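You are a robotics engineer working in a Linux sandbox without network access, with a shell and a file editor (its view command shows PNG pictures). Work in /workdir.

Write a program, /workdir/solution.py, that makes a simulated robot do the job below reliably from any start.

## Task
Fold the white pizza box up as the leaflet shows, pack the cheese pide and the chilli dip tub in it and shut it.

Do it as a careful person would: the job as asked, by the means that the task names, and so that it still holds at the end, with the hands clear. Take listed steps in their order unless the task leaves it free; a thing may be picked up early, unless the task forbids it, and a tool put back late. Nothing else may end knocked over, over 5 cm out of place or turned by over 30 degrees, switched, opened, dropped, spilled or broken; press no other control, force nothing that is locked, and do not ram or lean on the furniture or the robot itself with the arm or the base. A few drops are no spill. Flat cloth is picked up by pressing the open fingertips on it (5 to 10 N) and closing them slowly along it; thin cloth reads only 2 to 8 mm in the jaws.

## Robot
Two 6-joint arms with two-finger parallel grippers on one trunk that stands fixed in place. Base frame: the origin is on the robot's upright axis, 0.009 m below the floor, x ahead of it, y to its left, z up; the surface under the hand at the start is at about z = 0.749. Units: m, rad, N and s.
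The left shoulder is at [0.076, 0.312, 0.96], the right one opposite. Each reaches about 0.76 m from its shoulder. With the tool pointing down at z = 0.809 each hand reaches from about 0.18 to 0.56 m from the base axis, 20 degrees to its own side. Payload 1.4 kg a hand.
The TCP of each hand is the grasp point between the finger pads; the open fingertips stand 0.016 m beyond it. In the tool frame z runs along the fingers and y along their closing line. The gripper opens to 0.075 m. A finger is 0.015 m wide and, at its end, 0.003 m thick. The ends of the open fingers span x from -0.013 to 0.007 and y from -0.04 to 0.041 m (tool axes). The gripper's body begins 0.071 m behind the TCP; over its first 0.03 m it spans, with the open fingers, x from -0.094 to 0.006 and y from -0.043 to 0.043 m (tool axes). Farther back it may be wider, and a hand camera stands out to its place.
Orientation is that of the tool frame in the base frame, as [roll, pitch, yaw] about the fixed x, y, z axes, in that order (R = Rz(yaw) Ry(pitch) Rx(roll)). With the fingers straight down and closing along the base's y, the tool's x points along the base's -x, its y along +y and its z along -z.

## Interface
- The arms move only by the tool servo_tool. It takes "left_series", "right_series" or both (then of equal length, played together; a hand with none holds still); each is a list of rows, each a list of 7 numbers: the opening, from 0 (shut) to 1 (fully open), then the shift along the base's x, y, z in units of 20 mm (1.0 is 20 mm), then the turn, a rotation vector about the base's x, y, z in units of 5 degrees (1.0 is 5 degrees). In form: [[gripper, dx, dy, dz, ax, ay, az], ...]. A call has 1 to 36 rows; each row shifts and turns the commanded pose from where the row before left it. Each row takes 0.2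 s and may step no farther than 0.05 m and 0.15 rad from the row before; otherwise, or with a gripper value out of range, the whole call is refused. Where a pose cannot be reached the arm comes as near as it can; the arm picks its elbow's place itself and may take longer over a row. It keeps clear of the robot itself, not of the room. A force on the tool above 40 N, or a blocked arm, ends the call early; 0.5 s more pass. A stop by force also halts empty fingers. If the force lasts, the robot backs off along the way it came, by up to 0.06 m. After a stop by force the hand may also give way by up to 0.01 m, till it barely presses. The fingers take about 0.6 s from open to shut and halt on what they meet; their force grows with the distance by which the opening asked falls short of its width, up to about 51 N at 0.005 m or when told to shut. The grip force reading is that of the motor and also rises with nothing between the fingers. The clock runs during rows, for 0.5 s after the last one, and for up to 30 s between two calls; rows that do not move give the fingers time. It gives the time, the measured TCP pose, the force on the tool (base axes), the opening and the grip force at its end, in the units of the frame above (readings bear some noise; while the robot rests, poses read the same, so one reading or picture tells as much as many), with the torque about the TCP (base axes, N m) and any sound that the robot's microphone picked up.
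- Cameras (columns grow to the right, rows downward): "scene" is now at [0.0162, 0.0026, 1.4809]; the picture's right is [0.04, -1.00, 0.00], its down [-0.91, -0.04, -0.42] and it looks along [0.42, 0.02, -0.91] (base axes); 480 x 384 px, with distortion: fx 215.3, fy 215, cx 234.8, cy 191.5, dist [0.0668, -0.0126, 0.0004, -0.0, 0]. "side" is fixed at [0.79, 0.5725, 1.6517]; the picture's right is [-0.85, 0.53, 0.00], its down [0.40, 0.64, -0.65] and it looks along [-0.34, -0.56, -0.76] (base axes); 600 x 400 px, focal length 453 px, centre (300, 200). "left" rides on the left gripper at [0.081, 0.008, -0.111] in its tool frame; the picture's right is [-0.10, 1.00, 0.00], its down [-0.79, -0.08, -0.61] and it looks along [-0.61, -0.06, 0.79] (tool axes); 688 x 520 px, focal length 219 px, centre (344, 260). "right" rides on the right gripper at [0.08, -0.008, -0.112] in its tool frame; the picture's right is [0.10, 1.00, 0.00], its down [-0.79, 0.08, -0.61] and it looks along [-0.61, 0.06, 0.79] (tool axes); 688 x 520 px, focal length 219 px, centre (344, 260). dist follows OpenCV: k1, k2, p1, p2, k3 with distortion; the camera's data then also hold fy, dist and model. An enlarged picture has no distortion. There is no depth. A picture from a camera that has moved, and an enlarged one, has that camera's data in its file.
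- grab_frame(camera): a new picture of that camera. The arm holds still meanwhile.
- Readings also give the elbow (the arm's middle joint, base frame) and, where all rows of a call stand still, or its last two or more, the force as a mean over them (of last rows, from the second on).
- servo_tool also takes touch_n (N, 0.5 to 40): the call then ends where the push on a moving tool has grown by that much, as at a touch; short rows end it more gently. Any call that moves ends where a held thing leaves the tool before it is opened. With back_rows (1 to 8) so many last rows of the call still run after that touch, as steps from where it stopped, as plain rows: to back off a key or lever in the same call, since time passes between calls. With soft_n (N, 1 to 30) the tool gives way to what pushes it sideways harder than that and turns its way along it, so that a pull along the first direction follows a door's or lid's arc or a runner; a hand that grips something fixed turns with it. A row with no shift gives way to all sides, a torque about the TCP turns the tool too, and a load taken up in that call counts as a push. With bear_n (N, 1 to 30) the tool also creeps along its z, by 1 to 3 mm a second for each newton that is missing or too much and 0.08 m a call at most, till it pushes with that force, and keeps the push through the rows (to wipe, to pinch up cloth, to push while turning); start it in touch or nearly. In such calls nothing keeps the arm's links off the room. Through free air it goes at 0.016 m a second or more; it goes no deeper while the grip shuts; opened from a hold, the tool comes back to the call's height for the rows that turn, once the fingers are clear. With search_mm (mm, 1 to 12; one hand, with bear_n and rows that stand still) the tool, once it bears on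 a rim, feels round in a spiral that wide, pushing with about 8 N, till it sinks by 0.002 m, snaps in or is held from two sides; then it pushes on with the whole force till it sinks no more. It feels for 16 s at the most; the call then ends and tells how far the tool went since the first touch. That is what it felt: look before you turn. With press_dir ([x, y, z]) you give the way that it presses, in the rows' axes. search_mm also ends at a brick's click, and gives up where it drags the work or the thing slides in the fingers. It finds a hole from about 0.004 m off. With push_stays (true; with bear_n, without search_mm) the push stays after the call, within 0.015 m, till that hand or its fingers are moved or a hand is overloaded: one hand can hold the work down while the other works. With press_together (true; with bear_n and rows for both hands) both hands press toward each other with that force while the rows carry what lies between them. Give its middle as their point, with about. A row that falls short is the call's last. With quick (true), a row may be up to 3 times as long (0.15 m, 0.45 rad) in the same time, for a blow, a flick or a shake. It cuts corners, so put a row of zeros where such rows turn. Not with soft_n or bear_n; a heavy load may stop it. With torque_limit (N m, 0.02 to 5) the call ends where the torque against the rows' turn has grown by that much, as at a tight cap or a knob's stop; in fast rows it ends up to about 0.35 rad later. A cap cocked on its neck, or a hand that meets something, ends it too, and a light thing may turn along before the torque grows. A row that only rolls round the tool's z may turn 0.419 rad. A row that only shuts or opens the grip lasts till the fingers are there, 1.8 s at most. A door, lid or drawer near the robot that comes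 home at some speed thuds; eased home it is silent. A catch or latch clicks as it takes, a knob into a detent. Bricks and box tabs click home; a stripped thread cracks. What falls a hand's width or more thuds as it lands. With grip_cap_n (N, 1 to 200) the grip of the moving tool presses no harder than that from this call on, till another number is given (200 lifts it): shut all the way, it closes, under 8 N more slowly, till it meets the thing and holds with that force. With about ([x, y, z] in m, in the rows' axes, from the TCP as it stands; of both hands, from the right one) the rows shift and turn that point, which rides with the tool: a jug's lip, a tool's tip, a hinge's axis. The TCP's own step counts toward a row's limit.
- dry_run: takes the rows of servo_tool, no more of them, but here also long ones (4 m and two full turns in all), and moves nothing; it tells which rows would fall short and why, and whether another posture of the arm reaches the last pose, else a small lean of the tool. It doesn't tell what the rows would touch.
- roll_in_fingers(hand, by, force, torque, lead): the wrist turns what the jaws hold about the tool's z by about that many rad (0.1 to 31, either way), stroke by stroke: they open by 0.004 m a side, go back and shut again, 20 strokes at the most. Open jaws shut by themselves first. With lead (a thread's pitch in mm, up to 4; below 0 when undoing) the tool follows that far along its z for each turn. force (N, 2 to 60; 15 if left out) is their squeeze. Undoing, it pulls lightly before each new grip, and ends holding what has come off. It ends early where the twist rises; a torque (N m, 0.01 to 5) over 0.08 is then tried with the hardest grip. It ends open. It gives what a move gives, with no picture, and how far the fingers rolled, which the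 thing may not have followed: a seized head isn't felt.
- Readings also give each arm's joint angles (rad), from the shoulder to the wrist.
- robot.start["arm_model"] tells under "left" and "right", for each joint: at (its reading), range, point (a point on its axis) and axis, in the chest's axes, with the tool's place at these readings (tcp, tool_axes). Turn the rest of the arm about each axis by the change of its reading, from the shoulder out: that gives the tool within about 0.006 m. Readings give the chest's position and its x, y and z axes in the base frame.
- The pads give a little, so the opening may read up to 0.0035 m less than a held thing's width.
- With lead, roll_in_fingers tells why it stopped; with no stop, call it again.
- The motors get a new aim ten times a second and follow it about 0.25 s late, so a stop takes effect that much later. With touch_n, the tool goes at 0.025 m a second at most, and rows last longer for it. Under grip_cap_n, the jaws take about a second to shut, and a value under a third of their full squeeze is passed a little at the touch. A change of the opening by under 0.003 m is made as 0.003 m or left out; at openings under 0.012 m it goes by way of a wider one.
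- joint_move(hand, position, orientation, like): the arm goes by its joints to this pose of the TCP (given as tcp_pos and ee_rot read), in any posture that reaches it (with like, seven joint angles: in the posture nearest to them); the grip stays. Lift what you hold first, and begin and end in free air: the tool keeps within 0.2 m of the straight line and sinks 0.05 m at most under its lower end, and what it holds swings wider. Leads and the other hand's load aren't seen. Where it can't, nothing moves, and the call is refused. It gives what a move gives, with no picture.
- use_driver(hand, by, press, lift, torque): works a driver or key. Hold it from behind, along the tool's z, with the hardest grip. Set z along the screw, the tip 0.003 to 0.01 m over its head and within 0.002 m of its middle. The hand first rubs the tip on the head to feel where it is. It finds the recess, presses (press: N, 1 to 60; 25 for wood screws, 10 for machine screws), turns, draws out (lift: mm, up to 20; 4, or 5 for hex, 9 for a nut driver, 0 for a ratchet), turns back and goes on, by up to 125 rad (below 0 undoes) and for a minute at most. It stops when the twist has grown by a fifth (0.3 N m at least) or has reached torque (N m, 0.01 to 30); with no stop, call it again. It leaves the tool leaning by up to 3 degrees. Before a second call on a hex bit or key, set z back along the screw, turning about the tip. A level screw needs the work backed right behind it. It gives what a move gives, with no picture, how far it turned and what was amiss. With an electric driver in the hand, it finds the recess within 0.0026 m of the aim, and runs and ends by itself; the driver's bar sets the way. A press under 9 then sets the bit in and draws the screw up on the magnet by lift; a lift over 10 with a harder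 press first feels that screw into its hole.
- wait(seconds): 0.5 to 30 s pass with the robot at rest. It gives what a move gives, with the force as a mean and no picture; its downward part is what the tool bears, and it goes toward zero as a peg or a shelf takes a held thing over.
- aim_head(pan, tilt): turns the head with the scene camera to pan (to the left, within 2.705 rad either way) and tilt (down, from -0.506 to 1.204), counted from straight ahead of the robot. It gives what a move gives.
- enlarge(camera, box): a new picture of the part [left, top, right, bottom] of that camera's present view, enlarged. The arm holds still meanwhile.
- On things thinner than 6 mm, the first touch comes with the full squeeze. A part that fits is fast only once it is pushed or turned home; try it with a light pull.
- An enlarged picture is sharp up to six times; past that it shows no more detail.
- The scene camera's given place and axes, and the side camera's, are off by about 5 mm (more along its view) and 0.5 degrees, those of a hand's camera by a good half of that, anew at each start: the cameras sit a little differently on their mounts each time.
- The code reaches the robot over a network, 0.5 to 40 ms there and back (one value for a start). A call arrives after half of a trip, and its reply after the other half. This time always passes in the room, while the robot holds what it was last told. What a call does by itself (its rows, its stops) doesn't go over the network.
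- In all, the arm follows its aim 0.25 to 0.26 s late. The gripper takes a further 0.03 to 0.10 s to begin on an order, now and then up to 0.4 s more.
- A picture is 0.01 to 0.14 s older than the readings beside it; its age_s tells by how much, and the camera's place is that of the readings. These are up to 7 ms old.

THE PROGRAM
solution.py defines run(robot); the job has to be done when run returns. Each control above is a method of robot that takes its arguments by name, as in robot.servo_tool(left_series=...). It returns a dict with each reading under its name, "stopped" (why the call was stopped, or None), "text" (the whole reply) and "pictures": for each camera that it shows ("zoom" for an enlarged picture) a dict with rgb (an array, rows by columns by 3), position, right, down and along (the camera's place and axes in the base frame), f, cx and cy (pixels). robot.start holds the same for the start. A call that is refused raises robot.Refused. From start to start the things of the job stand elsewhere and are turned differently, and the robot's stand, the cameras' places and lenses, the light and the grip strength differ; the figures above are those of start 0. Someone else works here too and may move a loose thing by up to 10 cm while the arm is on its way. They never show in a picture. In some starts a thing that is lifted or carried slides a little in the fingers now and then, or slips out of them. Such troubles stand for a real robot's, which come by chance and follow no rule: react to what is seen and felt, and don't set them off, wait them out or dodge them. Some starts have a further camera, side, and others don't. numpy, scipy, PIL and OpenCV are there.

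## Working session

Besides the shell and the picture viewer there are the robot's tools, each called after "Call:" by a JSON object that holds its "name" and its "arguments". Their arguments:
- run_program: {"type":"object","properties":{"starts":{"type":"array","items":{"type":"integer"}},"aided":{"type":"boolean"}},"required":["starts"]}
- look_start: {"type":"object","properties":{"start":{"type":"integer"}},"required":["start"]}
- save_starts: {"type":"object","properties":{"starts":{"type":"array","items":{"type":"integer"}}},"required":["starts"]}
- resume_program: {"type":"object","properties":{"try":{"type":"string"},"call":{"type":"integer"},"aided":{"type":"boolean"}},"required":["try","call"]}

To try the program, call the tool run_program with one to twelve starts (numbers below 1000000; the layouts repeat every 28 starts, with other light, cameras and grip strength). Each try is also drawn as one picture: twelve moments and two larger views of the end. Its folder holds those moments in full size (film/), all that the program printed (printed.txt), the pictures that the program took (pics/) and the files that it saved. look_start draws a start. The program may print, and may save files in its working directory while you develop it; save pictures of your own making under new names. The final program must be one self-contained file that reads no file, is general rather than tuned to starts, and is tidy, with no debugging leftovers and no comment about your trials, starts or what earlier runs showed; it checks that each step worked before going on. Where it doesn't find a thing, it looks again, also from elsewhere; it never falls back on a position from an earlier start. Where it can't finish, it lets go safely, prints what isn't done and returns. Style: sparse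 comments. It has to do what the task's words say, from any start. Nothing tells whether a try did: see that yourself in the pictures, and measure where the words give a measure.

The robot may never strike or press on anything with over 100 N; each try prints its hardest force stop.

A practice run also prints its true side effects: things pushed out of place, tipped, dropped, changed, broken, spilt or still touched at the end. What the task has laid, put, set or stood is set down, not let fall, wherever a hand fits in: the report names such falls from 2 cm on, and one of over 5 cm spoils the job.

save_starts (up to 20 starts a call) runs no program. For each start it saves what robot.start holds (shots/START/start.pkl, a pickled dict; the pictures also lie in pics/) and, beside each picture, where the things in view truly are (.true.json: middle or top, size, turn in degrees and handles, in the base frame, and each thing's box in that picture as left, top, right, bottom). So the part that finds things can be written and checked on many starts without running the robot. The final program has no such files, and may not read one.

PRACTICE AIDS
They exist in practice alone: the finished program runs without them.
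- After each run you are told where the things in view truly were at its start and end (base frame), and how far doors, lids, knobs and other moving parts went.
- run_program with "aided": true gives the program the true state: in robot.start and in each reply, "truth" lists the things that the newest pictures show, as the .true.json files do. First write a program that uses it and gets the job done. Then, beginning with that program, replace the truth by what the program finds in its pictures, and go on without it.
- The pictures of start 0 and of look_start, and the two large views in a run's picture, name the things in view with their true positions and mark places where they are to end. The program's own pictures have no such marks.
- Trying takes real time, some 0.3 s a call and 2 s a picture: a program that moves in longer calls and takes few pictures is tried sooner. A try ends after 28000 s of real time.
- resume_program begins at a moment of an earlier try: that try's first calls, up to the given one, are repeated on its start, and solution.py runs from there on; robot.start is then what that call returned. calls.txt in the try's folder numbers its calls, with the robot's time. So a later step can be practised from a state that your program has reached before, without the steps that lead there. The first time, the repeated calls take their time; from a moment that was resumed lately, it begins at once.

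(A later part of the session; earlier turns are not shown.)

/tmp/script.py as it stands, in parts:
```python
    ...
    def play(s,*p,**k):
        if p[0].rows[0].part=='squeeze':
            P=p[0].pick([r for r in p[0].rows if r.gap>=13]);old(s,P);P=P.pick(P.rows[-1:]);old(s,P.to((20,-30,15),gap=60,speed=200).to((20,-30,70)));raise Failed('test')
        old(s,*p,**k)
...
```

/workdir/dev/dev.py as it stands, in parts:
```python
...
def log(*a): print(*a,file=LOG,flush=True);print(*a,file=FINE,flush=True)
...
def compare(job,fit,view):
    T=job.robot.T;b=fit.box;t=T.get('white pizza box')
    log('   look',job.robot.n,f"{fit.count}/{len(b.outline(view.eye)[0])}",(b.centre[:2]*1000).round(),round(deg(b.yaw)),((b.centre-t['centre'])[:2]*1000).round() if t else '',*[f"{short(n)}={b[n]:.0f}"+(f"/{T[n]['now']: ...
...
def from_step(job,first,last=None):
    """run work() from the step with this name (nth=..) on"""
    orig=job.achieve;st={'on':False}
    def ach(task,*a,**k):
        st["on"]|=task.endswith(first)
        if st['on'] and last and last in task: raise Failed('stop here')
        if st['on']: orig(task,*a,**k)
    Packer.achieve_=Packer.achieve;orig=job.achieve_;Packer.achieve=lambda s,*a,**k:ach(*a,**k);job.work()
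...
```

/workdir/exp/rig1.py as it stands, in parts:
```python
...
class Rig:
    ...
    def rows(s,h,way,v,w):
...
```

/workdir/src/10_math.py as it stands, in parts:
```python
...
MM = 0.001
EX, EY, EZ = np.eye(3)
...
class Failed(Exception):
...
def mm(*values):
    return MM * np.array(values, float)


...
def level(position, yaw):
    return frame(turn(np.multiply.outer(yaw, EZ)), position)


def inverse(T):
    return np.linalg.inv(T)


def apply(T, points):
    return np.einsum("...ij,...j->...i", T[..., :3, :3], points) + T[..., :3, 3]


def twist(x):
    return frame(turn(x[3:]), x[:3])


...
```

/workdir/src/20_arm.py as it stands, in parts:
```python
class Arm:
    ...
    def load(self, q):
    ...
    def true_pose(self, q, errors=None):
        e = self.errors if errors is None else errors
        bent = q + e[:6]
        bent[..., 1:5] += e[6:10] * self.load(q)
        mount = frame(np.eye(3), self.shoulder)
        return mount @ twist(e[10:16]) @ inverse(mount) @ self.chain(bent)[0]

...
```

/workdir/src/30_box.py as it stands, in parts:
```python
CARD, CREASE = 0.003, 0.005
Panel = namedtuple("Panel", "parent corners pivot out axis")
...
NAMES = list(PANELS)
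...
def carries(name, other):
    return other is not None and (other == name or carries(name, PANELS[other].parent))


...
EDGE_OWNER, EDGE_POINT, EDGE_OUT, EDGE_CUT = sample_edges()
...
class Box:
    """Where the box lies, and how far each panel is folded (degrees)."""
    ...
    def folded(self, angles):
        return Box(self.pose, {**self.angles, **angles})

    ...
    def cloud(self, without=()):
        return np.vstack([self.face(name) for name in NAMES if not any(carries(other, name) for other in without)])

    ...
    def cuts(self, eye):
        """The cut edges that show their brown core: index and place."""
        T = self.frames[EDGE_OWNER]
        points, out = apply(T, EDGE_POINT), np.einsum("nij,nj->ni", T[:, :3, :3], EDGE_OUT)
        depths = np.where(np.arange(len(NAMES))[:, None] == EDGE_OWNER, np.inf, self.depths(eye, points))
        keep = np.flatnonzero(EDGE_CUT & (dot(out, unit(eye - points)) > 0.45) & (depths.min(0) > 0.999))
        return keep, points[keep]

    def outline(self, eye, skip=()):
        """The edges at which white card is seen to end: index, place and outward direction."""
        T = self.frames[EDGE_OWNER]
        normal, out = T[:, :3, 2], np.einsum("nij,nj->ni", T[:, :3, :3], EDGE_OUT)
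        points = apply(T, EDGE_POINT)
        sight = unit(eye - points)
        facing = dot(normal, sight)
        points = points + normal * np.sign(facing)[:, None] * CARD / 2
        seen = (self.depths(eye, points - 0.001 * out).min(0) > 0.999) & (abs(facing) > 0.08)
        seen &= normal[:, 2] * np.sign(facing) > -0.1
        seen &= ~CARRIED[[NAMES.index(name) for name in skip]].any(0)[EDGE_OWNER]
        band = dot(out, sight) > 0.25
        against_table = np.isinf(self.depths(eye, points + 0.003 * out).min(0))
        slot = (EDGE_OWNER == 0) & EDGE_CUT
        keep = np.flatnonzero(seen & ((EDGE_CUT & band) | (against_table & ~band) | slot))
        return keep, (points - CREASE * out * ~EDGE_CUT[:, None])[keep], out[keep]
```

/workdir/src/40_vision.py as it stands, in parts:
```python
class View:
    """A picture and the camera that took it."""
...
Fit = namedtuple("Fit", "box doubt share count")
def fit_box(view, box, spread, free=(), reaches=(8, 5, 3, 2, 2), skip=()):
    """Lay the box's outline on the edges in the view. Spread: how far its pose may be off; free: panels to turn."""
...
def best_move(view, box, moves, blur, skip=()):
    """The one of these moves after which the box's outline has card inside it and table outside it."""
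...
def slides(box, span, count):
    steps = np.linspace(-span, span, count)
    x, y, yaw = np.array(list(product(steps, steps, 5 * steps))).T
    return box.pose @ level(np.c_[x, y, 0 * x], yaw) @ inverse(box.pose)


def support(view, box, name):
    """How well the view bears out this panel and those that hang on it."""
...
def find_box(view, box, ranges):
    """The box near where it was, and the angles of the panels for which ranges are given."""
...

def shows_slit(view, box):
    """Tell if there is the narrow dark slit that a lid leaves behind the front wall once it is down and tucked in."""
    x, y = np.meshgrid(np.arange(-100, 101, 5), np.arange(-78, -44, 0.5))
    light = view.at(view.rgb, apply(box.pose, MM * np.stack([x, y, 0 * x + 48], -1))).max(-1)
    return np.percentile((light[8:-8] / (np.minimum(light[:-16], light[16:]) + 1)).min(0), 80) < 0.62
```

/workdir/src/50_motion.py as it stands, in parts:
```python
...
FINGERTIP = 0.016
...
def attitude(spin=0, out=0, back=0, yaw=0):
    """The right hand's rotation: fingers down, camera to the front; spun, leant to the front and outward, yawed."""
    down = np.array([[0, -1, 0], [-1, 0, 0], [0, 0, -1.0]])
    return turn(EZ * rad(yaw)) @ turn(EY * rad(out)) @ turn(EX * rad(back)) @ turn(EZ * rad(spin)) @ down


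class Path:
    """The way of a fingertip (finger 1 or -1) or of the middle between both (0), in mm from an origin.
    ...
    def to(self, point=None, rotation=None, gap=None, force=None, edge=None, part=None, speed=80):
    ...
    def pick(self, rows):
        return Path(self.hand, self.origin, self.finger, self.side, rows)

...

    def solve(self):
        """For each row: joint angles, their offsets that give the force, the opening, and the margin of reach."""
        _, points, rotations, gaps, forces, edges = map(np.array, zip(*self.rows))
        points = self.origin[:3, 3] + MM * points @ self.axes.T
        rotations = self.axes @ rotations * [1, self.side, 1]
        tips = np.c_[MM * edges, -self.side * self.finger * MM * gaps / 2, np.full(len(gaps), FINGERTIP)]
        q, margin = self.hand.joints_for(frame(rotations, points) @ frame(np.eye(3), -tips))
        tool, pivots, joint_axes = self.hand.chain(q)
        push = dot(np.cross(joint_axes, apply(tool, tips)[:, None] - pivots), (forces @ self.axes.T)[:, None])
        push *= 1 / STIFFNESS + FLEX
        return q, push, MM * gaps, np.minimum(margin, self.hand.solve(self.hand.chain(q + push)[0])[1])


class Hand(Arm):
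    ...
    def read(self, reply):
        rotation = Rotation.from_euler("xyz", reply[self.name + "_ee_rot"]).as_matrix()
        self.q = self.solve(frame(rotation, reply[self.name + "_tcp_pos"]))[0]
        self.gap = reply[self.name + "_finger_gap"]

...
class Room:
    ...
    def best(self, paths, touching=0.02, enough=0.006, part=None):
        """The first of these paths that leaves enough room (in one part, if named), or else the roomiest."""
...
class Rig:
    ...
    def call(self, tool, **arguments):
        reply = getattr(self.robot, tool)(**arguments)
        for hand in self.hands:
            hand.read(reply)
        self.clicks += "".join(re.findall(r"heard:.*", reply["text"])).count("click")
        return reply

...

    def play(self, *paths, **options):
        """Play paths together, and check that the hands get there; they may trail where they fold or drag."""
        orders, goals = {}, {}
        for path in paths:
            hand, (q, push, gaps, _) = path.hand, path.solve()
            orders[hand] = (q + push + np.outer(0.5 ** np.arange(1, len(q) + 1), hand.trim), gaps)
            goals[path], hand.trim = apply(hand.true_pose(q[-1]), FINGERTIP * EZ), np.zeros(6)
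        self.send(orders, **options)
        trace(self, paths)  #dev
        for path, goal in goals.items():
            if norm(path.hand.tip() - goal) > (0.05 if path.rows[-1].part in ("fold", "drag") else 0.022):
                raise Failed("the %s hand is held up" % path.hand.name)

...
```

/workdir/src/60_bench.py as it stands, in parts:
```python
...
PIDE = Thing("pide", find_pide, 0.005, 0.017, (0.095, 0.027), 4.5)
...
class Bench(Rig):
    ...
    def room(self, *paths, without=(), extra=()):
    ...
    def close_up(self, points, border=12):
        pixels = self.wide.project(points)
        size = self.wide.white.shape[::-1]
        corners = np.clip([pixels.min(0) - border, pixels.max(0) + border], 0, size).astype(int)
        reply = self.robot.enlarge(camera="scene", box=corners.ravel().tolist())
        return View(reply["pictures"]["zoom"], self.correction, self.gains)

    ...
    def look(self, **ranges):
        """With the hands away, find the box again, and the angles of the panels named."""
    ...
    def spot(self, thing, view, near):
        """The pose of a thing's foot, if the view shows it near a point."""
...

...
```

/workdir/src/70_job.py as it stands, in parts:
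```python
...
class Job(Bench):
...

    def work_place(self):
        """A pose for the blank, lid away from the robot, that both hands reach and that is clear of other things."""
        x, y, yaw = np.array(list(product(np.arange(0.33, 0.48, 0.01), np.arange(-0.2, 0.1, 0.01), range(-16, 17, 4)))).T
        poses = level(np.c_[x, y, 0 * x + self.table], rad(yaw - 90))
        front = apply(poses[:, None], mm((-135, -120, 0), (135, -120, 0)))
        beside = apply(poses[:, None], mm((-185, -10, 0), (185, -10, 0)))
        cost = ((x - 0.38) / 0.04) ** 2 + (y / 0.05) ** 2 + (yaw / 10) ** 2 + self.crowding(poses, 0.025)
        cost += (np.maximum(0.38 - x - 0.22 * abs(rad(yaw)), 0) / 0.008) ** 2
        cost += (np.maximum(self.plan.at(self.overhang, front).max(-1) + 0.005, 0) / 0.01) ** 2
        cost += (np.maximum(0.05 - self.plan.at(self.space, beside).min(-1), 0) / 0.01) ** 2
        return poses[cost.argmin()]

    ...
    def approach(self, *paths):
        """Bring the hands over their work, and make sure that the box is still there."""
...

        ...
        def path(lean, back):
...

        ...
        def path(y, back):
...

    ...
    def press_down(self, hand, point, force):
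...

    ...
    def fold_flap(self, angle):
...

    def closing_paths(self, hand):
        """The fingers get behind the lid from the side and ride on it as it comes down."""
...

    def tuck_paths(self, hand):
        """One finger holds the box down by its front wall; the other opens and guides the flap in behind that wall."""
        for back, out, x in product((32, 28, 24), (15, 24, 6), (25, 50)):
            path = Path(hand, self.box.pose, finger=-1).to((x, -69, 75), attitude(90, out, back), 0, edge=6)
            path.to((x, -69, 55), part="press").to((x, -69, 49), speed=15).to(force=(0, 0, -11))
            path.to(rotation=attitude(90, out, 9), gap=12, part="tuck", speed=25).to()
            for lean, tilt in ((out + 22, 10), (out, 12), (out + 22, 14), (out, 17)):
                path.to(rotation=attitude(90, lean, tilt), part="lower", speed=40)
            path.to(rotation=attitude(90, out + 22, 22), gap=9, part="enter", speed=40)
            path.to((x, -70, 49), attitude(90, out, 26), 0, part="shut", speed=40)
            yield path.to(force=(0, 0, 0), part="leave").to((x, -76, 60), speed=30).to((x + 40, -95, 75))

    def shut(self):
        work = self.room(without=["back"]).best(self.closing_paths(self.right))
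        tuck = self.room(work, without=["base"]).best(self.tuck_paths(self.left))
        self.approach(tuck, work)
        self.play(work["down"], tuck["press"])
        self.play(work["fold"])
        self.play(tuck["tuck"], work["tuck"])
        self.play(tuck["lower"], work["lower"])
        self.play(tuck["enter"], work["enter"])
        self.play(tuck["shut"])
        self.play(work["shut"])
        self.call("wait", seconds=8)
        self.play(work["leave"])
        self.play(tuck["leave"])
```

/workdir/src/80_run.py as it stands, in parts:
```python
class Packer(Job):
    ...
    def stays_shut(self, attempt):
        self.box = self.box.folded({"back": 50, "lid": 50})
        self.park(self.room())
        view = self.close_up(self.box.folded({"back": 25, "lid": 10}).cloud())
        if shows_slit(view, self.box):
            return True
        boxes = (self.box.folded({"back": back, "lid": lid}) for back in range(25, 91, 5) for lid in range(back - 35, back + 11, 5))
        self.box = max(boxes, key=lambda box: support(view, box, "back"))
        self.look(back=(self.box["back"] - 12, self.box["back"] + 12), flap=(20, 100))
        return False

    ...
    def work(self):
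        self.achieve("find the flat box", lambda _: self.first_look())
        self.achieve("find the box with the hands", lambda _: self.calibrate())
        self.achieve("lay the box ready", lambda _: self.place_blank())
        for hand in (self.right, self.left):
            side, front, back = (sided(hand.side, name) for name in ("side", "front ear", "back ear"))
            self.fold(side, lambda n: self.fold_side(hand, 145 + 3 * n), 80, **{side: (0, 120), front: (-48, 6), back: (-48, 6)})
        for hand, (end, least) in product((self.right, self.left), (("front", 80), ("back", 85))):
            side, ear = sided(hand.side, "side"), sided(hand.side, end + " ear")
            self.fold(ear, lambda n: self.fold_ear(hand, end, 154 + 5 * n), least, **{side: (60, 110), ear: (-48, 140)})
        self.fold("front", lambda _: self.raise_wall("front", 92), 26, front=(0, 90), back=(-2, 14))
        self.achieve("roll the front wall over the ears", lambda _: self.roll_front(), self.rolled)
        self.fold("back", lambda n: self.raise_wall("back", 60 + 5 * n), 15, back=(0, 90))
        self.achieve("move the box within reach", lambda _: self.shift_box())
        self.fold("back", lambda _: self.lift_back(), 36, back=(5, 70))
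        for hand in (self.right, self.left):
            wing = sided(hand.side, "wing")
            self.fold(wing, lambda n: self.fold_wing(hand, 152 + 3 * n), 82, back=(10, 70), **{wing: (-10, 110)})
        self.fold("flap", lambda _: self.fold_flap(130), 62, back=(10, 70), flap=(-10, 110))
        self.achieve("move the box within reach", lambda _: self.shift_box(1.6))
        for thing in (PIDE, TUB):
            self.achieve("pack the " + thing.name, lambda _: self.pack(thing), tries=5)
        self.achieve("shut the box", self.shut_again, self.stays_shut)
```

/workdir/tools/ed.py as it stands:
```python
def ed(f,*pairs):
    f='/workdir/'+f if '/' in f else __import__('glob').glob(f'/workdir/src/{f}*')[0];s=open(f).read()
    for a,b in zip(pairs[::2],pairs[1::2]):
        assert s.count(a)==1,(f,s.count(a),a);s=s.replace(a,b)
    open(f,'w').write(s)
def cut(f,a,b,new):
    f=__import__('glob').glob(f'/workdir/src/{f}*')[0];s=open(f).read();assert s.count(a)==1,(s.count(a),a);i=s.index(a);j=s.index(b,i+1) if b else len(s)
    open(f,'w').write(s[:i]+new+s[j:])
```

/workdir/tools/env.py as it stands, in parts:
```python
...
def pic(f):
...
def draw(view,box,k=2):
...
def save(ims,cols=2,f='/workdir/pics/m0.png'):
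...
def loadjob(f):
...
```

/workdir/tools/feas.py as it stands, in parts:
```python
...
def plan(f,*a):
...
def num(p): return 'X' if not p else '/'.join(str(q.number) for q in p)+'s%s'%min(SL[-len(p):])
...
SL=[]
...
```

View /workdir/pics/m0.png

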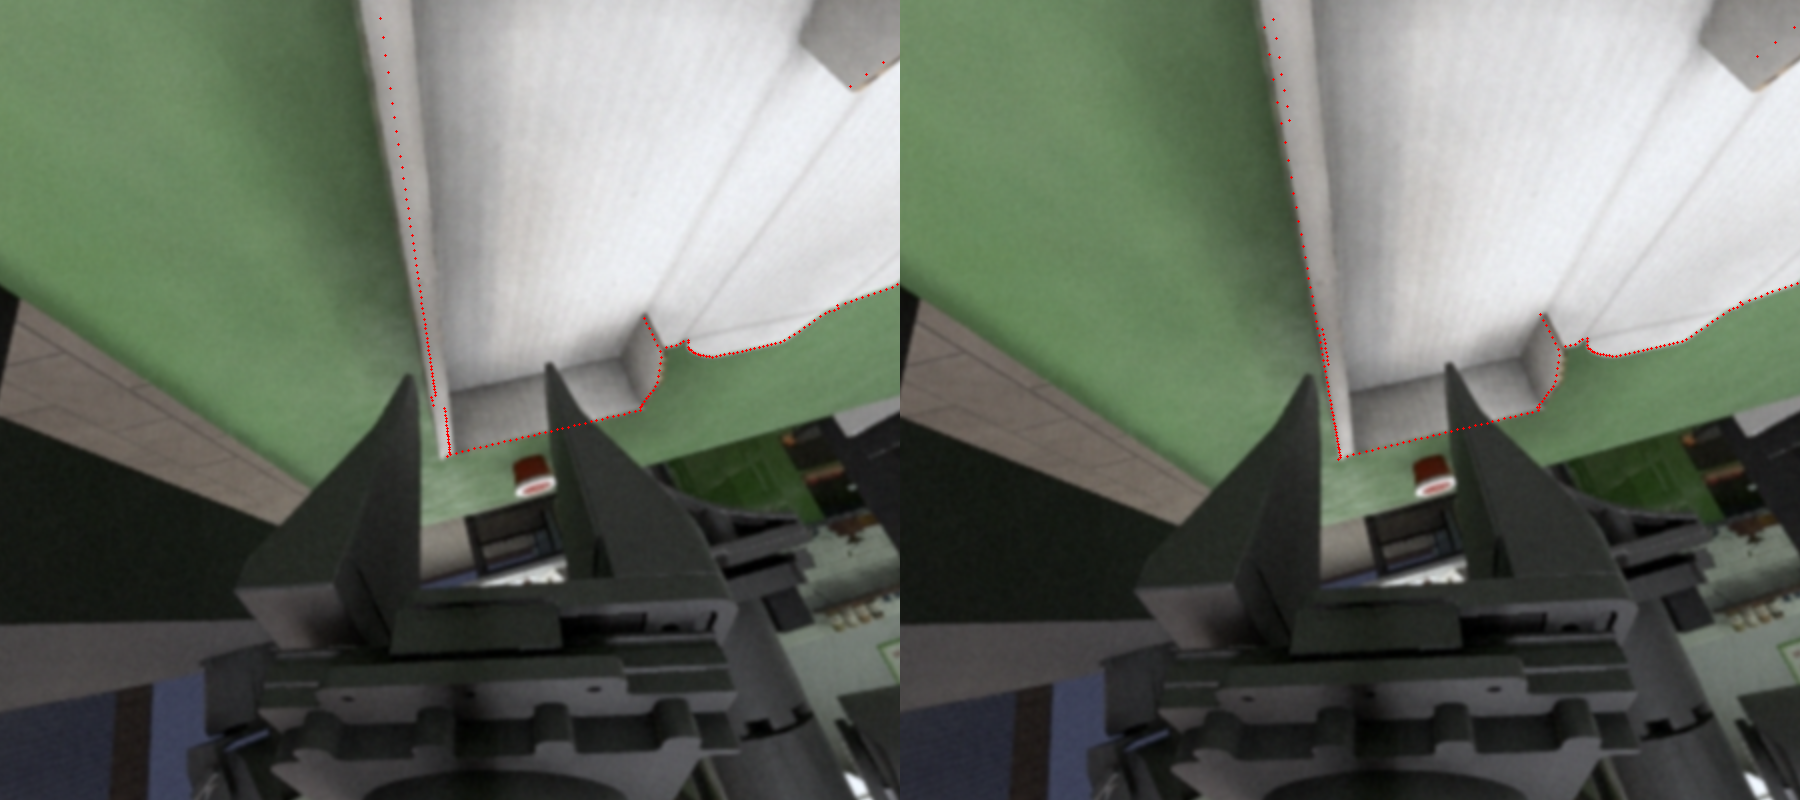

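```bash
cd /workdir && cat > tools/sights.py <<'E'
exec(open('/workdir/tools/env.py').read())
def sights(pat='053*'):
    for d in sorted(glob.glob('/workdir/runs/'+pat)):
        calls=[int(l.split()[0]) for l in open(d+'/calls.txt') if 'grab' in l or 'enlarge' in l]
        P=sorted((f for f in glob.glob(d+'/pics/*.png') if '/000_' not in f),key=lambda f:int(os.path.basename(f).split('_')[0]))
        P=list(zip(calls[-len(P):],P))
        for l in open(d+'/log.txt'):
            if l.startswith('== CP'):
                n=int(l.split()[2]);nxt=[(c,f) for c,f in P if n<c<n+8 and ('left' in f or 'right' in f)]
                if nxt and n>130: yield d+f'/cp{n}_*',nxt[0][1],' '.join(l.split()[3:-4])
def hv(j,f):
    h=j.left if 'left.png' in f else j.right
    v=View(pic(f),gains=h.gains);q=h.solve(v.given@inverse(h.mount))[0];v.pose=h.true_pose(q)@h.mount@twist(h.errors[16:])
    return v,apply(h.true_pose(q),FINGERTIP*EZ)
E
cat > /tmp/a.py <<'E'
exec(open('tools/sights.py').read())
for cp,f,t in sights():
    j=loadjob(cp);v,tip=hv(j,f);o=[]
    loose = [name for name in NAMES if carries("back", name) and j.box["back"] > 3]
    for CREASE in (.005,.002,0,-.001):
        fit=fit_box(v,j.box,[.005]*3+[.02]*3,loose,(8,6,4,3,2,2));d=(apply(inverse(fit.box.pose),tip)-apply(inverse(j.box.pose),tip))*1000
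        o.append('%d(%d %d %d)'%(fit.count,*d.round()))
    print(cp.split('start')[1][:-2],t[-14:],*o)
E
python3 /tmp/a.py
```

```text
14/cp161 the right side 409(-1 0 -1) 408(-1 0 -1) 409(-1 0 -1) 407(-1 0 -1)
14/cp200  the left side 281(-1 1 2) 281(-1 1 2) 283(-1 1 2) 286(-1 1 2)
14/cp225 ight front ear 157(-1 -2 1) 176(0 -1 1) 170(1 1 0) 163(2 2 -1)
14/cp237 right back ear 182(0 2 3) 182(0 2 2) 180(1 2 2) 178(0 2 2)
14/cp262 left front ear 177(1 1 -2) 172(2 0 -1) 179(1 1 -2) 177(0 2 -2)
14/cp286  left back ear 247(-4 0 0) 274(0 0 -1) 228(0 0 -1) 273(-1 0 -1)
14/cp297 fold the front 203(1 1 1) 201(1 1 1) 196(1 1 1) 195(1 1 1)
14/cp340  over the ears 257(-1 0 0) 253(-4 -2 0) 265(-2 -3 0) 261(-1 -3 0)
16/cp160 the right side 394(-1 1 0) 394(-1 1 0) 396(-1 1 0) 394(-1 1 0)
16/cp200  the left side 250(0 2 -1) 247(0 2 0) 247(0 2 0) 249(0 2 0)
16/cp225 ight front ear 160(-1 -3 1) 161(1 0 -1) 163(0 -3 1) 167(1 -2 0)
16/cp249 right back ear 232(0 2 -3) 228(0 2 -2) 224(0 2 -2) 225(0 2 -2)
16/cp274 left front ear 156(2 -4 1) 181(3 -5 1) 181(2 -4 1) 174(1 -3 0)
16/cp298  left back ear 277(3 -1 0) 245(3 -1 0) 292(2 -1 0) 308(1 -1 0)
16/cp309 fold the front 197(-2 1 0) 198(-3 1 0) 195(-3 1 0) 189(-1 1 1)
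20/cp149 the right side 400(-1 0 -1) 402(-1 0 -1) 402(-1 0 -1) 399(-1 0 -1)
20/cp191  the left side 259(1 1 0) 257(1 1 1) 260(1 1 1) 256(1 1 2)
20/cp216 ight front ear 162(0 0 0) 163(0 0 0) 163(0 0 0) 164(0 0 0)
20/cp240 right back ear 203(1 -1 -1) 205(1 -1 -1) 205(1 -1 0) 206(1 -1 0)
20/cp253 left front ear 165(0 -3 0) 165(0 -3 0) 162(0 -3 0) 164(0 -3 1)
20/cp265  left back ear 165(6 -1 0) 232(3 0 -1) 247(1 0 -2) 266(0 0 -1)
20/cp276 fold the front 188(2 -2 2) 198(2 -2 2) 197(2 -2 2) 194(2 -2 2)
20/cp317  over the ears 229(-1 2 0) 231(-4 0 0) 240(-2 -1 0) 250(-1 -2 1)
20/cp328 fold the back 131(10 5 -8) 134(6 2 -5) 138(4 0 -3) 139(3 -1 -2)
20/cp339 x within reach 190(1 2 -7) 216(0 2 -4) 221(0 -1 -2) 229(0 -3 -1)
20/cp350 fold the back 236(7 6 -6) 263(1 4 -2) 276(-1 2 -1) 256(-2 1 0)
20/cp364 the right wing 226(-6 6 -8) 255(-2 3 -3) 271(-1 1 -2) 265(0 1 -1)
20/cp378  the left wing 212(-6 5 -7) 242(-2 3 -3) 269(-1 1 -2) 260(0 0 -1)
20/cp395 x within reach 0(0 0 0) 0(0 0 0) 0(0 0 0) 0(0 0 0)
21/cp166  the left side 267(-1 1 -1) 264(-1 1 -1) 263(-1 1 -1) 263(-1 1 -1)
21/cp191 ight front ear 136(0 -1 0) 139(0 -1 0) 142(0 -1 0) 140(0 0 0)
21/cp215 right back ear 227(1 2 -1) 230(1 2 -1) 224(1 2 -1) 222(1 2 -1)
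21/cp240 left front ear 189(1 -4 2) 186(2 -5 2) 190(1 -3 1) 189(0 -2 1)
21/cp252  left back ear 244(2 0 -1) 252(4 0 -1) 273(1 0 -2) 285(0 0 -2)
21/cp263 fold the front 205(-1 0 1) 205(-1 0 1) 200(-1 0 1) 200(-1 0 1)
22/cp140 the right side 358(-1 0 -1) 360(-1 0 -1) 360(-1 0 -1) 356(-1 0 -1)
22/cp181  the left side 253(-1 1 -2) 256(0 1 -2) 255(0 1 -1) 256(0 1 -1)
22/cp206 ight front ear 181(-1 -4 1) 180(1 -1 0) 184(-1 -3 1) 184(0 -2 0)
22/cp218 right back ear 239(0 2 -1) 268(0 2 -1) 264(0 2 -1) 262(0 2 -1)
22/cp243 left front ear 170(1 -3 1) 171(1 -3 1) 171(1 -3 1) 182(-1 -1 0)
22/cp267  left back ear 283(0 0 -2) 261(-3 -1 -1) 280(0 0 -2) 296(0 0 -2)
22/cp278 fold the front 207(0 0 0) 206(0 0 0) 203(0 0 0) 202(0 0 0)
22/cp321  over the ears 218(1 2 0) 211(1 0 1) 234(2 -1 1) 239(1 -2 1)
22/cp332 fold the back 139(8 5 -7) 154(5 2 -4) 151(3 1 -2) 156(1 0 0)
22/cp343 x within reach 243(0 5 -3) 245(0 2 -1) 281(1 0 -1) 189(1 -2 0)
22/cp354 fold the back 240(8 4 -7) 279(2 2 -2) 288(0 0 -1) 273(-1 -1 0)
22/cp368 the right wing 250(-7 6 -6) 283(-1 4 -1) 282(1 2 0) 280(2 1 1)
22/cp382  the left wing 247(-4 6 -5) 282(-1 3 -2) 283(1 1 -1) 279(2 1 1)
22/cp400 x within reach 0(0 0 0) 0(0 0 0) 0(0 0 0) 0(0 0 0)
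22/cp417 pack the pide 89(-8 5 -12) 113(-1 0 -2) 89(3 -2 3) 80(2 1 7)
22/cp434 pack the tub 244(1 1 -2) 241(0 -1 -2) 250(0 -2 -1) 253(0 -3 0)
3/cp165 the right side 352(-1 1 -1) 352(-1 1 -1) 348(-1 1 -1) 350(-1 1 -1)
3/cp206  the left side 257(0 2 1) 262(0 2 2) 262(0 2 2) 261(0 2 2)
3/cp231 ight front ear 143(-1 -1 1) 145(-1 -1 1) 161(0 0 0) 148(1 1 -1)
3/cp255 right back ear 286(0 2 -4) 280(0 2 -4) 271(0 2 -4) 270(0 2 -4)
4/cp158  the left side 306(-1 2 -2) 306(-1 2 -2) 305(-1 2 -2) 306(-1 2 -2)
9/cp141 the right side 393(-1 1 -1) 394(-1 1 -1) 394(-1 1 -1) 394(-1 1 -1)
9/cp179  the left side 209(0 0 0) 204(0 0 1) 188(0 0 1) 187(0 0 1)
9/cp192 ight front ear 152(0 -1 0) 152(0 -1 0) 171(1 0 0) 166(2 1 -1)
9/cp216 right back ear 255(1 2 -3) 254(0 2 -3) 248(0 2 -3) 246(0 2 -3)
9/cp241 left front ear 160(3 -7 1) 173(1 -4 1) 179(-1 -2 0) 177(-1 -2 -1)
9/cp253  left back ear 290(0 0 -2) 257(3 1 0) 305(1 0 -2) 312(0 0 -2)
9/cp264 fold the front 180(4 -2 4) 176(3 -2 3) 181(6 -2 4) 189(3 -2 4)
9/cp305  over the ears 174(-1 0 0) 215(-3 -3 2) 219(-1 -3 2) 193(-1 -4 2)
9/cp316 fold the back 144(6 5 -8) 150(3 3 -5) 152(0 1 -3) 154(-1 0 -2)
9/cp327 x within reach 190(0 3 -7) 219(0 3 -4) 228(-1 0 -2) 236(-1 -2 -2)
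9/cp338 fold the back 248(6 5 -6) 277(1 3 -1) 294(-1 1 0) 278(-2 0 1)
9/cp352 the right wing 229(-7 6 -6) 251(-1 4 -1) 276(1 2 0) 275(2 1 1)
9/cp366  the left wing 220(-4 6 -5) 261(0 4 0) 259(1 1 0) 254(1 0 0)
9/cp384 x within reach 124(4 5 -13) 121(-1 1 -4) 122(-4 -3 3) 112(-6 -4 7)
9/cp401 pack the pide 16(-1 0 -1) 27(-3 2 -1) 49(1 -2 1) 41(2 -5 -1)
9/cp418 pack the tub 243(0 1 -1) 252(0 -1 0) 247(0 -2 1) 253(0 -2 0)
```

```bash
cd /workdir && cat tools/relook.py; cat > /tmp/a.py <<'E'
exec(open('tools/env.py').read())
from multiprocessing import Pool
def one(f):
    global CREASE
    z,c,g,pose,ang,ranges,T,fresh=pickle.load(open(f,'rb'));v=View(z,c,g);o=[]
    for CREASE in (.005,0):
        fit=find_box(v,Box(pose,ang),ranges);b=fit.box
        o.append('%d %.2f (%d %d)'%(fit.count,fit.share,*((b.centre-T['white pizza box']['centre'])[:2]*1000).round())+''.join(' %s%d/%d'%(n[:2],b[n],T[n]['now']) for n in ranges))
    return f.split('look')[1][:-4]+' '+' | '.join(o)
for s in (22,9):
    F=sorted(glob.glob(f'runs/053_start{s}/look*.pkl'),key=lambda f:int(f.split('look')[1][:-4]))
    print(*Pool(2).map(one,F[1:2]+F[-14:-2]),sep='\n')
E
python3 /tmp/a.py
```

```text
"""relook.py files... : rerun find_box on kept looks"""
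exec(open('/workdir/tools/env.py').read())
def short(n): return ''.join(w[0] for w in n.split()).upper().replace('E','') if ' ' in n else n
def relook(f,**kw):
    p,c,g,pose,ang,ranges,T,fresh=pickle.load(open(f,'rb'));v=View(p,c,g);box=Box(pose,ang);ranges=kw or ranges
    fit=find_box(v,box,ranges);b=fit.box
    print(f[5:-4],f"{fit.count}/{len(b.outline(v.eye)[0])}",((b.centre-T['white pizza box']['centre'])[:2]*1000).round(),*[f"{short(n)}={b[n]:.0f}/{T.get(n,{}).get('now',-99):.0f}({support(v,b,n):.0f})" for n in ranges]);return v,b,T
if __name__=='__main__':
    R=[relook(f) for f in sys.argv[1:]];save([draw(v,b,2 if len(R)<3 else 1) for v,b,T in R[-4:]],min(len(R),2))
97 489 1.00 (-4 10) | 491 1.00 (-4 10)
354 330 0.92 (-2 9) ba45/44 | 337 0.94 (-1 9) ba46/44
368 302 0.85 (-3 10) ba37/45 ri84/88 | 307 0.86 (-2 10) ba38/45 ri85/88
382 310 0.88 (-3 10) ba41/46 le89/89 | 311 0.88 (-2 10) ba42/46 le89/89
398 252 0.87 (-3 10) ba28/35 fl75/75 | 259 0.90 (-2 10) ba28/35 fl75/75
401 243 0.84 (-3 10) | 248 0.86 (-2 10)
415 241 0.83 (-3 10) | 248 0.86 (-2 10)
418 240 0.83 (-3 10) | 246 0.85 (-2 10)
432 235 0.81 (-3 10) | 243 0.84 (-2 10)
450 216 0.63 (-3 9) ba92/35 fl69/25 | 140 0.53 (-2 9) ba80/35 fl23/25
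458 23 0.10 (26 -55) ba97/51 fl103/33 | 22 0.10 (16 -55) ba90/51 fl103/33
460 157 0.68 (-5 10) ba88/51 fl69/33 | 180 0.55 (-3 10) ba67/51 fl24/33
468 8 0.04 (49 -40) ba91/51 fl103/34 | 22 0.10 (36 -44) ba90/51 fl92/34
79 509 1.00 (2 -1) | 511 1.00 (2 -1)
352 327 0.91 (3 -1) ba37/43 ri86/87 | 317 0.88 (4 -1) ba38/43 ri87/87
366 320 0.90 (3 -1) ba40/45 le88/88 | 323 0.91 (4 -1) ba41/45 le89/88
382 237 0.82 (3 -1) ba30/36 fl75/76 | 244 0.84 (4 -1) ba30/36 fl78/76
385 240 0.83 (3 -1) | 238 0.82 (4 -1)
399 245 0.84 (4 -1) | 238 0.82 (4 -1)
402 244 0.84 (3 -1) | 243 0.84 (4 -1)
416 244 0.84 (4 0) | 244 0.84 (5 -1)
434 181 0.64 (3 -1) ba91/36 fl71/41 | 165 0.70 (22 -2) ba94/36 fl76/41
442 113 0.39 (31 -71) ba86/51 fl62/44 | 70 0.25 (17 -79) ba94/51 fl74/44
444 28 0.10 (37 -5) ba90/51 fl80/44 | 28 0.12 (31 -8) ba99/51 fl84/44
446 215 0.75 (21 1) ba86/51 fl63/44 | 190 0.57 (5 -1) ba71/51 fl21/44
454 14 0.06 (43 -109) ba83/52 fl89/45 | 21 0.09 (53 -116) ba80/52 fl69/45
```

```bash
cd /workdir && python3 - <<'E'
exec(open('tools/ed.py').read())
ed('30','CARD, CREASE = 0.003, 0.005','CARD = 0.003','(points - CREASE * out * ~EDGE_CUT[:, None])[keep]','points[keep]')
E
for d in $(grep -l 'l.tuck' runs/04[89]*/log.txt runs/05*/log.txt); do echo $d; grep -B2 -A5 -m1 'l.tuck' $d | sed 's/  */ /g' | cut -c1-170; done
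```

```text
runs/050_start2/log.txt
 r.down (47 -38 65) e(2 -2 1) F(-1 0 -1) l.press (48 -66 50) e(-2 3 1) F(0 -2 -8) 
 r.fold (51 -32 102) e(6 -14 -8) F(0 0 0) 
 l.tuck (49 -65 49) e(-1 4 0) F(0 0 -11) g11 r.tuck (53 -39 89) e(8 -15 -11) F(-1 0 -1) 
 l.lower (48 -66 49) e(-2 3 0) F(0 -1 -8) g10 r.lower (53 -41 75) e(8 -9 -8) F(-1 0 -2) 
 l.enter (49 -65 50) e(-1 4 1) F(1 -2 -8) r.enter (53 -43 68) e(8 -8 -6) F(-2 0 -2) 
 l.shut (50 -64 50) e(0 6 1) F(0 -3 -7) box+[ 3 1 0 -1 0]
 r.shut (70 -50 15) e(25 -12 -31) F(0 0 -1) 
 r.leave (66 -41 103) e(1 -3 -2) F(0 0 1) 
runs/051_start2/log.txt
 r.down (87 176 46) e(2 -3 -2) F(-1 0 0) l.press (50 -66 48) e(0 3 -1) F(0 -3 -6) 
 r.fold (54 -28 102) e(9 -11 -8) F(-2 0 -2) back=60 lid=16 box+[-67 55 0 -15 0]
 l.tuck (74 -93 26) e(24 -24 -23) F(0 0 -1) r.tuck (53 -38 89) e(8 -14 -11) F(0 0 0) back=44 lid=13
 l.lower (77 -98 23) e(27 -29 -26) F(0 0 0) r.lower (52 -42 75) e(7 -10 -7) F(-1 0 -1) 
 l.enter (75 -95 21) e(25 -26 -28) F(1 -1 -2) r.enter (52 -43 66) e(7 -8 -7) F(-1 0 -1) 
 l.shut (80 -104 18) e(30 -34 -31) F(0 -1 2) 
 r.shut (52 -41 48) e(7 -3 3) F(-4 1 -11) 
 r.leave (65 -40 102) e(0 -2 -3) F(1 0 1) box+[1 2 0 0 0]
runs/052_start2/log.txt
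 r.down (87 176 46) e(2 -3 -2) F(-1 0 -1) l.press (49 -64 50) e(-1 5 1) F(0 -3 -7) 
 r.fold (49 -25 107) e(4 -7 -3) F(-1 0 -2) back=91 lid=60 RB=90
 l.tuck (49 -66 49) e(-1 3 0) F(0 0 -11) g10 r.tuck (44 -19 108) e(-1 6 8) F(-2 -2 -5) back=88 flap=104
 l.lower (48 -69 49) e(-2 0 0) F(0 0 -9) r.lower (45 -26 91) e(0 6 8) F(-2 -1 -5) back=85 lid=74 box+[-2 -1 0 -1 0]
 l.enter (48 -68 49) e(-2 1 0) F(1 -1 -8) r.enter (46 -30 78) e(1 4 5) F(-1 -1 -4) lid=79 flap=98
 l.shut (48 -68 49) e(-2 2 0) F(1 -2 -7) flap=92 box+[2 0 0 0 0]
 r.shut (50 -37 45) e(5 1 -1) F(-2 0 -10) back=90 lid=93 flap=88
 r.leave (65 -40 102) e(0 -2 -3) F(1 0 1) LB=89
runs/053_start22/log.txt
 r.down (86 180 40) e(1 0 -2) F(0 0 0) l.press (47 -69 49) e(-3 0 0) F(0 0 -10) 
 r.fold (50 -25 106) e(5 -7 -4) F(-2 -1 -3) lid=61 RB=90
 l.tuck (51 -81 47) e(1 -12 -2) F(0 2 -12) r.tuck (50 -26 100) e(5 -2 -1) F(-3 -1 -4) lid=67 flap=83
 l.lower (51 -80 46) e(1 -11 -3) F(0 2 -11) r.lower (48 -28 87) e(3 3 4) F(-3 0 -5) lid=72 flap=86
 l.enter (48 -77 46) e(-2 -8 -3) F(0 1 -10) r.enter (48 -29 81) e(3 6 8) F(-5 0 -6) lid=75
 l.shut (80 -104 16) e(30 -34 -33) F(0 -1 2) flap=75
 r.shut (48 -34 53) e(3 4 8) F(-4 1 -13) lid=89 flap=6
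 r.leave (66 -38 104) e(1 0 -1) F(0 0 -1) lid=72 flap=26
runs/053_start9/log.txt
 r.down (87 180 40) e(2 0 -6) F(0 0 0) l.press (49 -69 48) e(-1 0 -1) F(1 -1 -9) 
 r.fold (48 -22 102) e(3 -4 -8) F(0 -1 -1) lid=62 RB=90
 l.tuck (52 -81 46) e(2 -12 -3) F(0 1 -11) r.tuck (48 -23 98) e(3 1 -3) F(-1 -2 -3) lid=65 flap=86
 l.lower (51 -81 45) e(1 -12 -4) F(1 1 -10) r.lower (48 -28 82) e(3 3 -1) F(-1 -1 -4) lid=73 flap=89
 l.enter (49 -78 46) e(-1 -9 -3) F(1 1 -11) r.enter (47 -28 82) e(2 7 8) F(-5 0 -7) 
 l.shut (51 -70 47) e(1 0 -2) F(1 -2 -8) flap=86 box+[2 0 0 0 0]
 r.shut (43 -25 81) e(-2 13 36) F(-13 2 -24) lid=79 flap=79 box+[0 3 0 0 0]
 r.leave (62 -39 102) e(-3 -1 -3) F(3 0 1) lid=73 flap=41 box+[ 1 1 0 -2 0]
```

```bash
cd /workdir && python3 - <<'E'
exec(open('tools/ed.py').read())
ed('40','def shows_slit','''def find_lid(view, box):
    """The box with its lid open at angles that aren't known."""
    box = best_move(view, box, slides(box, 0.04, 17), 0.004, ["back"])
    box = fit_box(view, box, [0.01, 0.01, 0, 0, 0, 0.05], skip=["back"]).box
    boxes = [box.folded({"back": back, "lid": slope - back, "flap": flap})
             for back, slope, flap in product((35, 50), range(40, 126, 4), range(10, 100, 16))]
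    boxes.sort(key=lambda box: -support(view, box, "back"))
    fits = (fit_box(view, box, [0] * 6, ("back", "lid", "flap"), (6, 4, 2, 2)).box for box in boxes[:12])
    return max(fits, key=lambda box: support(view, box, "back"))


def shows_slit''')
E
cat > /tmp/a.py <<'E'
exec(open('tools/env.py').read())
ims=[]
for s,n in ((22,450),(22,460),(9,434),(9,446),(22,432),(9,416)):
    z,c,g,pose,ang,ranges,T,fresh=pickle.load(open(f'runs/053_start{s}/look{n}.pkl','rb'));v=View(z,c,g);t=time.time()
    b=find_lid(v,Box(pose,ang));print(s,n,((b.centre-T['white pizza box']['centre'])[:2]*1000).round(),*['%s %d/%d'%(k,b[k],T[k]['now']) for k in('back','lid','flap','left wing')],round(support(v,b,'back')),round(time.time()-t))
    ims.append(cv2.resize(draw(v,b,1),None,fx=.7,fy=.7))
save(ims[:4],4)
E
python3 /tmp/a.py
```

```text
22 450 [-2.  9.] back 43/35 lid 59/71 flap 92/25 left wing 89/89 33 3
22 460 [-4. 10.] back 47/51 lid 58/53 flap 33/33 left wing 89/89 140 3
9 434 [ 5. -1.] back 54/36 lid 42/72 flap 59/41 left wing 88/88 78 3
9 446 [ 5. -1.] back 53/51 lid 50/51 flap 44/44 left wing 88/87 110 3
22 432 [-2. 10.] back 34/35 lid 5/13 flap 90/75 left wing 89/89 156 2
9 416 [ 5. -1.] back 42/36 lid -1/10 flap 90/76 left wing 88/88 155 3
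```

View /workdir/pics/m0.png

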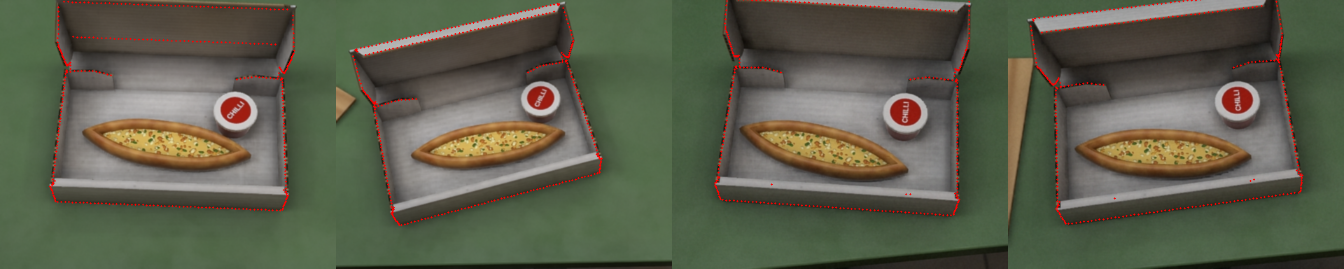

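```bash
cd /workdir && python3 - <<'E'
exec(open('tools/ed.py').read())
cut('70','    def tuck_paths',None,'''    def tuck_paths(self, hand):
        """One finger holds the box down by its front wall; the other opens and guides the flap in behind that wall."""
        for back, out, x in product((32, 28, 24), (15, 24, 6), (25, 50)):
            path = Path(hand, self.box.pose, finger=-1).to((x, RIM_Y, 75), attitude(90, out, back), 0, edge=6)
            path.to((x, RIM_Y, 55), part="press").to((x, RIM_Y, 49), speed=15).to(force=(0, 0, -11))
            path.to(rotation=attitude(90, out, 9), gap=12, part="tuck", speed=25).to()
            for lean, tilt in ((out + 22, 10), (out, 12), (out + 22, 14), (out, 17)):
                path.to(rotation=attitude(90, lean, tilt), part="lower", speed=40)
            path.to(rotation=attitude(90, out + 22, 22), gap=9, part="enter", speed=40)
            path.to((x, RIM_Y - 2, 49), attitude(90, out, 26), 0, part="shut", speed=40)
            yield path.to(force=(0, 0, 0), part="leave").to((x, -76, 60), speed=30).to((x + 40, -95, 75))

    def find_footing(self, tuck):
        """Try the finger's stand on the rim, and shift the path until it is right."""
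        wanted = RIM_Y
        for attempt in range(6):
            self.play(tuck["press"])
            self.play(tuck["tuck"], leeway=0.1)
            _, y, z = tuck.place(self.box.pose)
            log("    footing", round(y, 1), round(z, 1))  #dev
            if abs(y - wanted) < 1.5 + 0.3 * attempt and z > 45:
                self.play(tuck.pick(tuck["tuck"].rows[::-1] + tuck["press"].rows[-1:]))
                return tuck
            self.play(tuck.pick(tuck["press"].rows[::-2] + tuck["start"].rows))
            wanted += 1.5 if y < wanted - 7 else -1.5 * (z <= 45)
            tuck.origin = tuck.origin @ level(mm(0, np.clip(wanted - y, -3, 3), 0), 0.0)
        raise Failed("the finger gets no stand on the front wall")

    def shut(self):
        work = self.room(without=["back"]).best(self.closing_paths(self.right))
        tuck = self.room(work, without=["base"]).best(self.tuck_paths(self.left))
        self.approach(tuck, work)
        self.find_footing(tuck)
        self.play(work["down"])
        self.play(work["fold"])
        self.play(tuck["tuck"], work["tuck"])
        if abs(tuck.place(self.box.pose)[1] - RIM_Y) > 7:
            raise Failed("the finger has slipped off the front wall")
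        self.play(tuck["lower"], work["lower"])
        self.play(tuck["enter"], work["enter"])
        self.play(tuck["shut"], leeway=0.1)
        self.play(work["shut"])
        self.call("wait", seconds=8)
        self.play(work["leave"])
        self.play(tuck["leave"])


''')
ed('70','''                return tuck
''','''                return
''','''            _, y, z = tuck.place(self.box.pose)''','''            _, y, z = tuck.place(self.box.pose)''')
ed('50','def play(self, *paths, **options):','def play(self, *paths, leeway=0.022, **options):','("fold", "drag") else 0.022)','("fold", "drag") else leeway)',
'''    def solve(self):
        """For each row''','''    def place(self, pose):
        """Where the fingertip is now, in mm from a pose."""
        tip = np.array([MM * self.rows[-1].edge, -self.side * self.finger * self.hand.gap / 2, FINGERTIP])
        return apply(inverse(pose) @ self.hand.pose(), tip) / MM

    def solve(self):
        """For each row''')
cut('80','        boxes = (self.box.folded','    def work','''        if self.spot(PIDE, view, self.box.centre) is None:
            self.box = self.box.folded({"back": 90, "lid": 85})
        else:
            self.box = find_lid(view, self.box)
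        compare(self, Fit(self.box, 0, 0, 0), view)  #dev

    def shut_again(self, attempt):
        if self.box["back"] + self.box["lid"] > 150:
            return self.press_down(self.right, (30, -40, 46), 12)
        if self.box["flap"] < 60:
            self.fold_flap(130)
            self.look(back=(10, 70), flap=(-10, 110))
        self.shut()

''')
ed('80','view = self.close_up(self.box.folded({"back": 25, "lid": 10}).cloud())','view = self.close_up(np.r_[self.box.cloud(), self.box.folded({"back": 35, "lid": 10}).cloud()], 20)',
'self.shut_again, self.stays_shut)','self.shut_again, self.stays_shut, 4)')
E
cat >> /tmp/f.py <<'E'
E
sed -i "s/^SL=\[\]/def reflap(j): j.box=j.box.folded({**EARS,**ROLL,'back':52,'lid':50,'right wing':90,'left wing':90,'flap':35});return num(plan(j.fold_flap,130))+','+num(plan(j.shut))\nSL=[]/" tools/feas.py
export OMP_NUM_THREADS=1 OPENBLAS_NUM_THREADS=1; python3 tools/feas.py reflap .372,
tools/build <<'E'
def script(job,resumed):
    job.look();from_step(job,'shut the box')
E
```

```text
['14', '16', '20', '21', '22', '3', '4', '9']multiprocessing.pool.RemoteTraceback: 
"""
Traceback (most recent call last):
  File "/workdir/tools/feas.py", line 38, in one
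    j.approach=ap;j.places={};j.clutter=np.zeros((1,3));j.box=Box(level([x,0,j.table],rad(yaw-90)));return globals()[sys.argv[1]](j)
                                                                                                           ~~~~~~~~~~~~~~~~~~~~~~^^^
  File "/workdir/tools/feas.py", line 34, in reflap
    def reflap(j): j.box=j.box.folded({**EARS,**ROLL,'back':52,'lid':50,'right wing':90,'left wing':90,'flap':35});return num(plan(j.fold_flap,130))+','+num(plan(j.shut))
                                                                                                                                                             ~~~~^^^^^^^^
  File "/workdir/tools/feas.py", line 7, in plan
    try: f(*a)
         ~^^^^
  File "/workdir/src/70_job.py", line 629, in shut
    tuck = self.room(work, without=["base"]).best(self.tuck_paths(self.left))
  File "/workdir/src/50_motion.py", line 129, in best
    for path in paths:
                ^^^^^
  File "<string>", line 80, in numbered
  File "/workdir/src/70_job.py", line 602, in tuck_paths
    path = Path(hand, self.box.pose, finger=-1).to((x, RIM_Y, 75), attitude(90, out, back), 0, edge=6)
                                                       ^^^^^
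NameError: name 'RIM_Y' is not defined
"""

The above exception was the direct cause of the following exception:

Traceback (most recent call last):
  File "/workdir/tools/feas.py", line 43, in <module>
    print(x,*P.map(one,[(f,x,(-6,0,6)[(i+k)%3]) for k,f in enumerate(F)]),sep='  ',flush=True)
             ~~~~~^^^^^^^^^^^^^^^^^^^^^^^^^^^^^^^^^^^^^^^^^^^^^^^^^^^^^^^
NameError: name 'RIM_Y' is not defined
```

Call:
{"name": "resume_program", "arguments": {"try": "053_start22", "call": 434, "aided": true}}

```text
start 22: the program ran to its end; ended at 959 s after 1 calls; force stops 0; side effects: none; picture: runs/063_start22/film.png
truly, at the start (base frame, m): white pizza box middle [0.436, -0.026, 0.741], turned -110.0 degrees; cheese pide middle [0.458, 0.376, 0.757], turned -125.0 degrees; white pizza box inside top [0.438, -0.027, 0.743], turned -110.0 degrees; chilli dip tub middle [0.398, -0.252, 0.756], turned -40.0 degrees; white pizza box left front ear middle [0.393, 0.142, 0.741], turned to -0.0 degrees (shut 90.0, open 0.0); white pizza box left side middle [0.484, 0.11, 0.741], turned to 0.0 degrees (shut 90.0, open 0.0); white pizza box wall top middle [0.323, 0.014, 0.741], turned to -0.0 degrees (shut 90.0, open 0.0); white pizza box inner wall middle [0.299, 0.022, 0.741], turned to -0.0 degrees (shut 90.0, open 0.0); white pizza box front wall middle [0.347, 0.005, 0.741], turned to -0.0 degrees (shut 90.0, open 0.0); white pizza box left back ear middle [0.573, 0.078, 0.741], turned to 0.0 degrees (shut 90.0, open 0.0); pide board middle [0.458, 0.376, 0.743], turned 147.0 degrees; white pizza box back wall middle [0.525, -0.058, 0.741], turned to -0.0 degrees (shut 90.0, open 0.0); white pizza box right front ear middle [0.297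, -0.13, 0.741], turned to -0.0 degrees (shut 90.0, open 0.0); white pizza box left lid wing middle [0.656, 0.038, 0.741], turned to 0.0 degrees (shut 90.0, open 0.0); white pizza box right side middle [0.388, -0.162, 0.741], turned to 0.0 degrees (shut 90.0, open 0.0); white pizza box lid middle [0.609, -0.088, 0.741], turned to -0.0 degrees (shut 90.0, open 0.0)
truly, at the end (base frame, m): white pizza box middle [0.382, -0.011, 0.741], turned -92.0 degrees; cheese pide middle [0.378, -0.005, 0.754], turned 81.0 degrees; white pizza box inside top [0.384, -0.011, 0.743], turned -92.0 degrees; chilli dip tub middle [0.41, -0.083, 0.759], turned -41.0 degrees; pide board middle [0.458, 0.376, 0.743], turned 147.0 degrees
truly, parts that move: white pizza box left front ear turns from 90 (shut) to 0 (open) degrees: -0 at the start, -17.2 to 157.8 on the way, 89.6 at the end; white pizza box left side turns from 90 (shut) to 0 (open) degrees: 0 at the start, 0 to 142.1 on the way, 90 at the end; white pizza box wall top turns from 90 (shut) to 0 (open) degrees: -0 at the start, -0 to 96.5 on the way, 86.5 at the end; white pizza box inner wall turns from 90 (shut) to 0 (open) degrees: -0 at the start, -0 to 110.2 on the way, 92.6 at the end; white pizza box front wall turns from 90 (shut) to 0 (open) degrees: -0 at the start, -0 to 91.5 on the way, 89.3 at the end; white pizza box left back ear turns from 90 (shut) to 0 (open) degrees: 0 at the start, -17.2 to 147.4 on the way, 87.5 at the end; white pizza box back wall turns from 90 (shut) to 0 (open) degrees: -0 at the start, -0.8 to 90.2 on the way, 35.9 at the end; white pizza box right front ear turns from 90 (shut) to 0 (open) degrees: -0 at the start, -27.9 to 158.3 on the way, 89.6 at the end
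```

```bash
cd /workdir && cat runs/$(ls runs | tail -1)/log.txt | sed 's/  */ /g;s/?//g'| cut -c1-150 | head -40
```

```text
resume /workdir/runs/053_start22/cp434_958.pkl
 look 435 245/289 [380. -1.] -91 [-2. 10.] front=90 rim=90 inner=90 back=28 lid=17 flap=75 RS=89 RF=95 RB=87 RW=84 LS=89 LF=94 LB=87 LW=90
 plan right 22 #1
ERROR NameError("name 'RIM_Y' is not defined") [('from_step', 1886), ('work', 1780), ('<lambda>', 1886), ('ach', 1885), ('achieve', 1715), ('shut_agai
```

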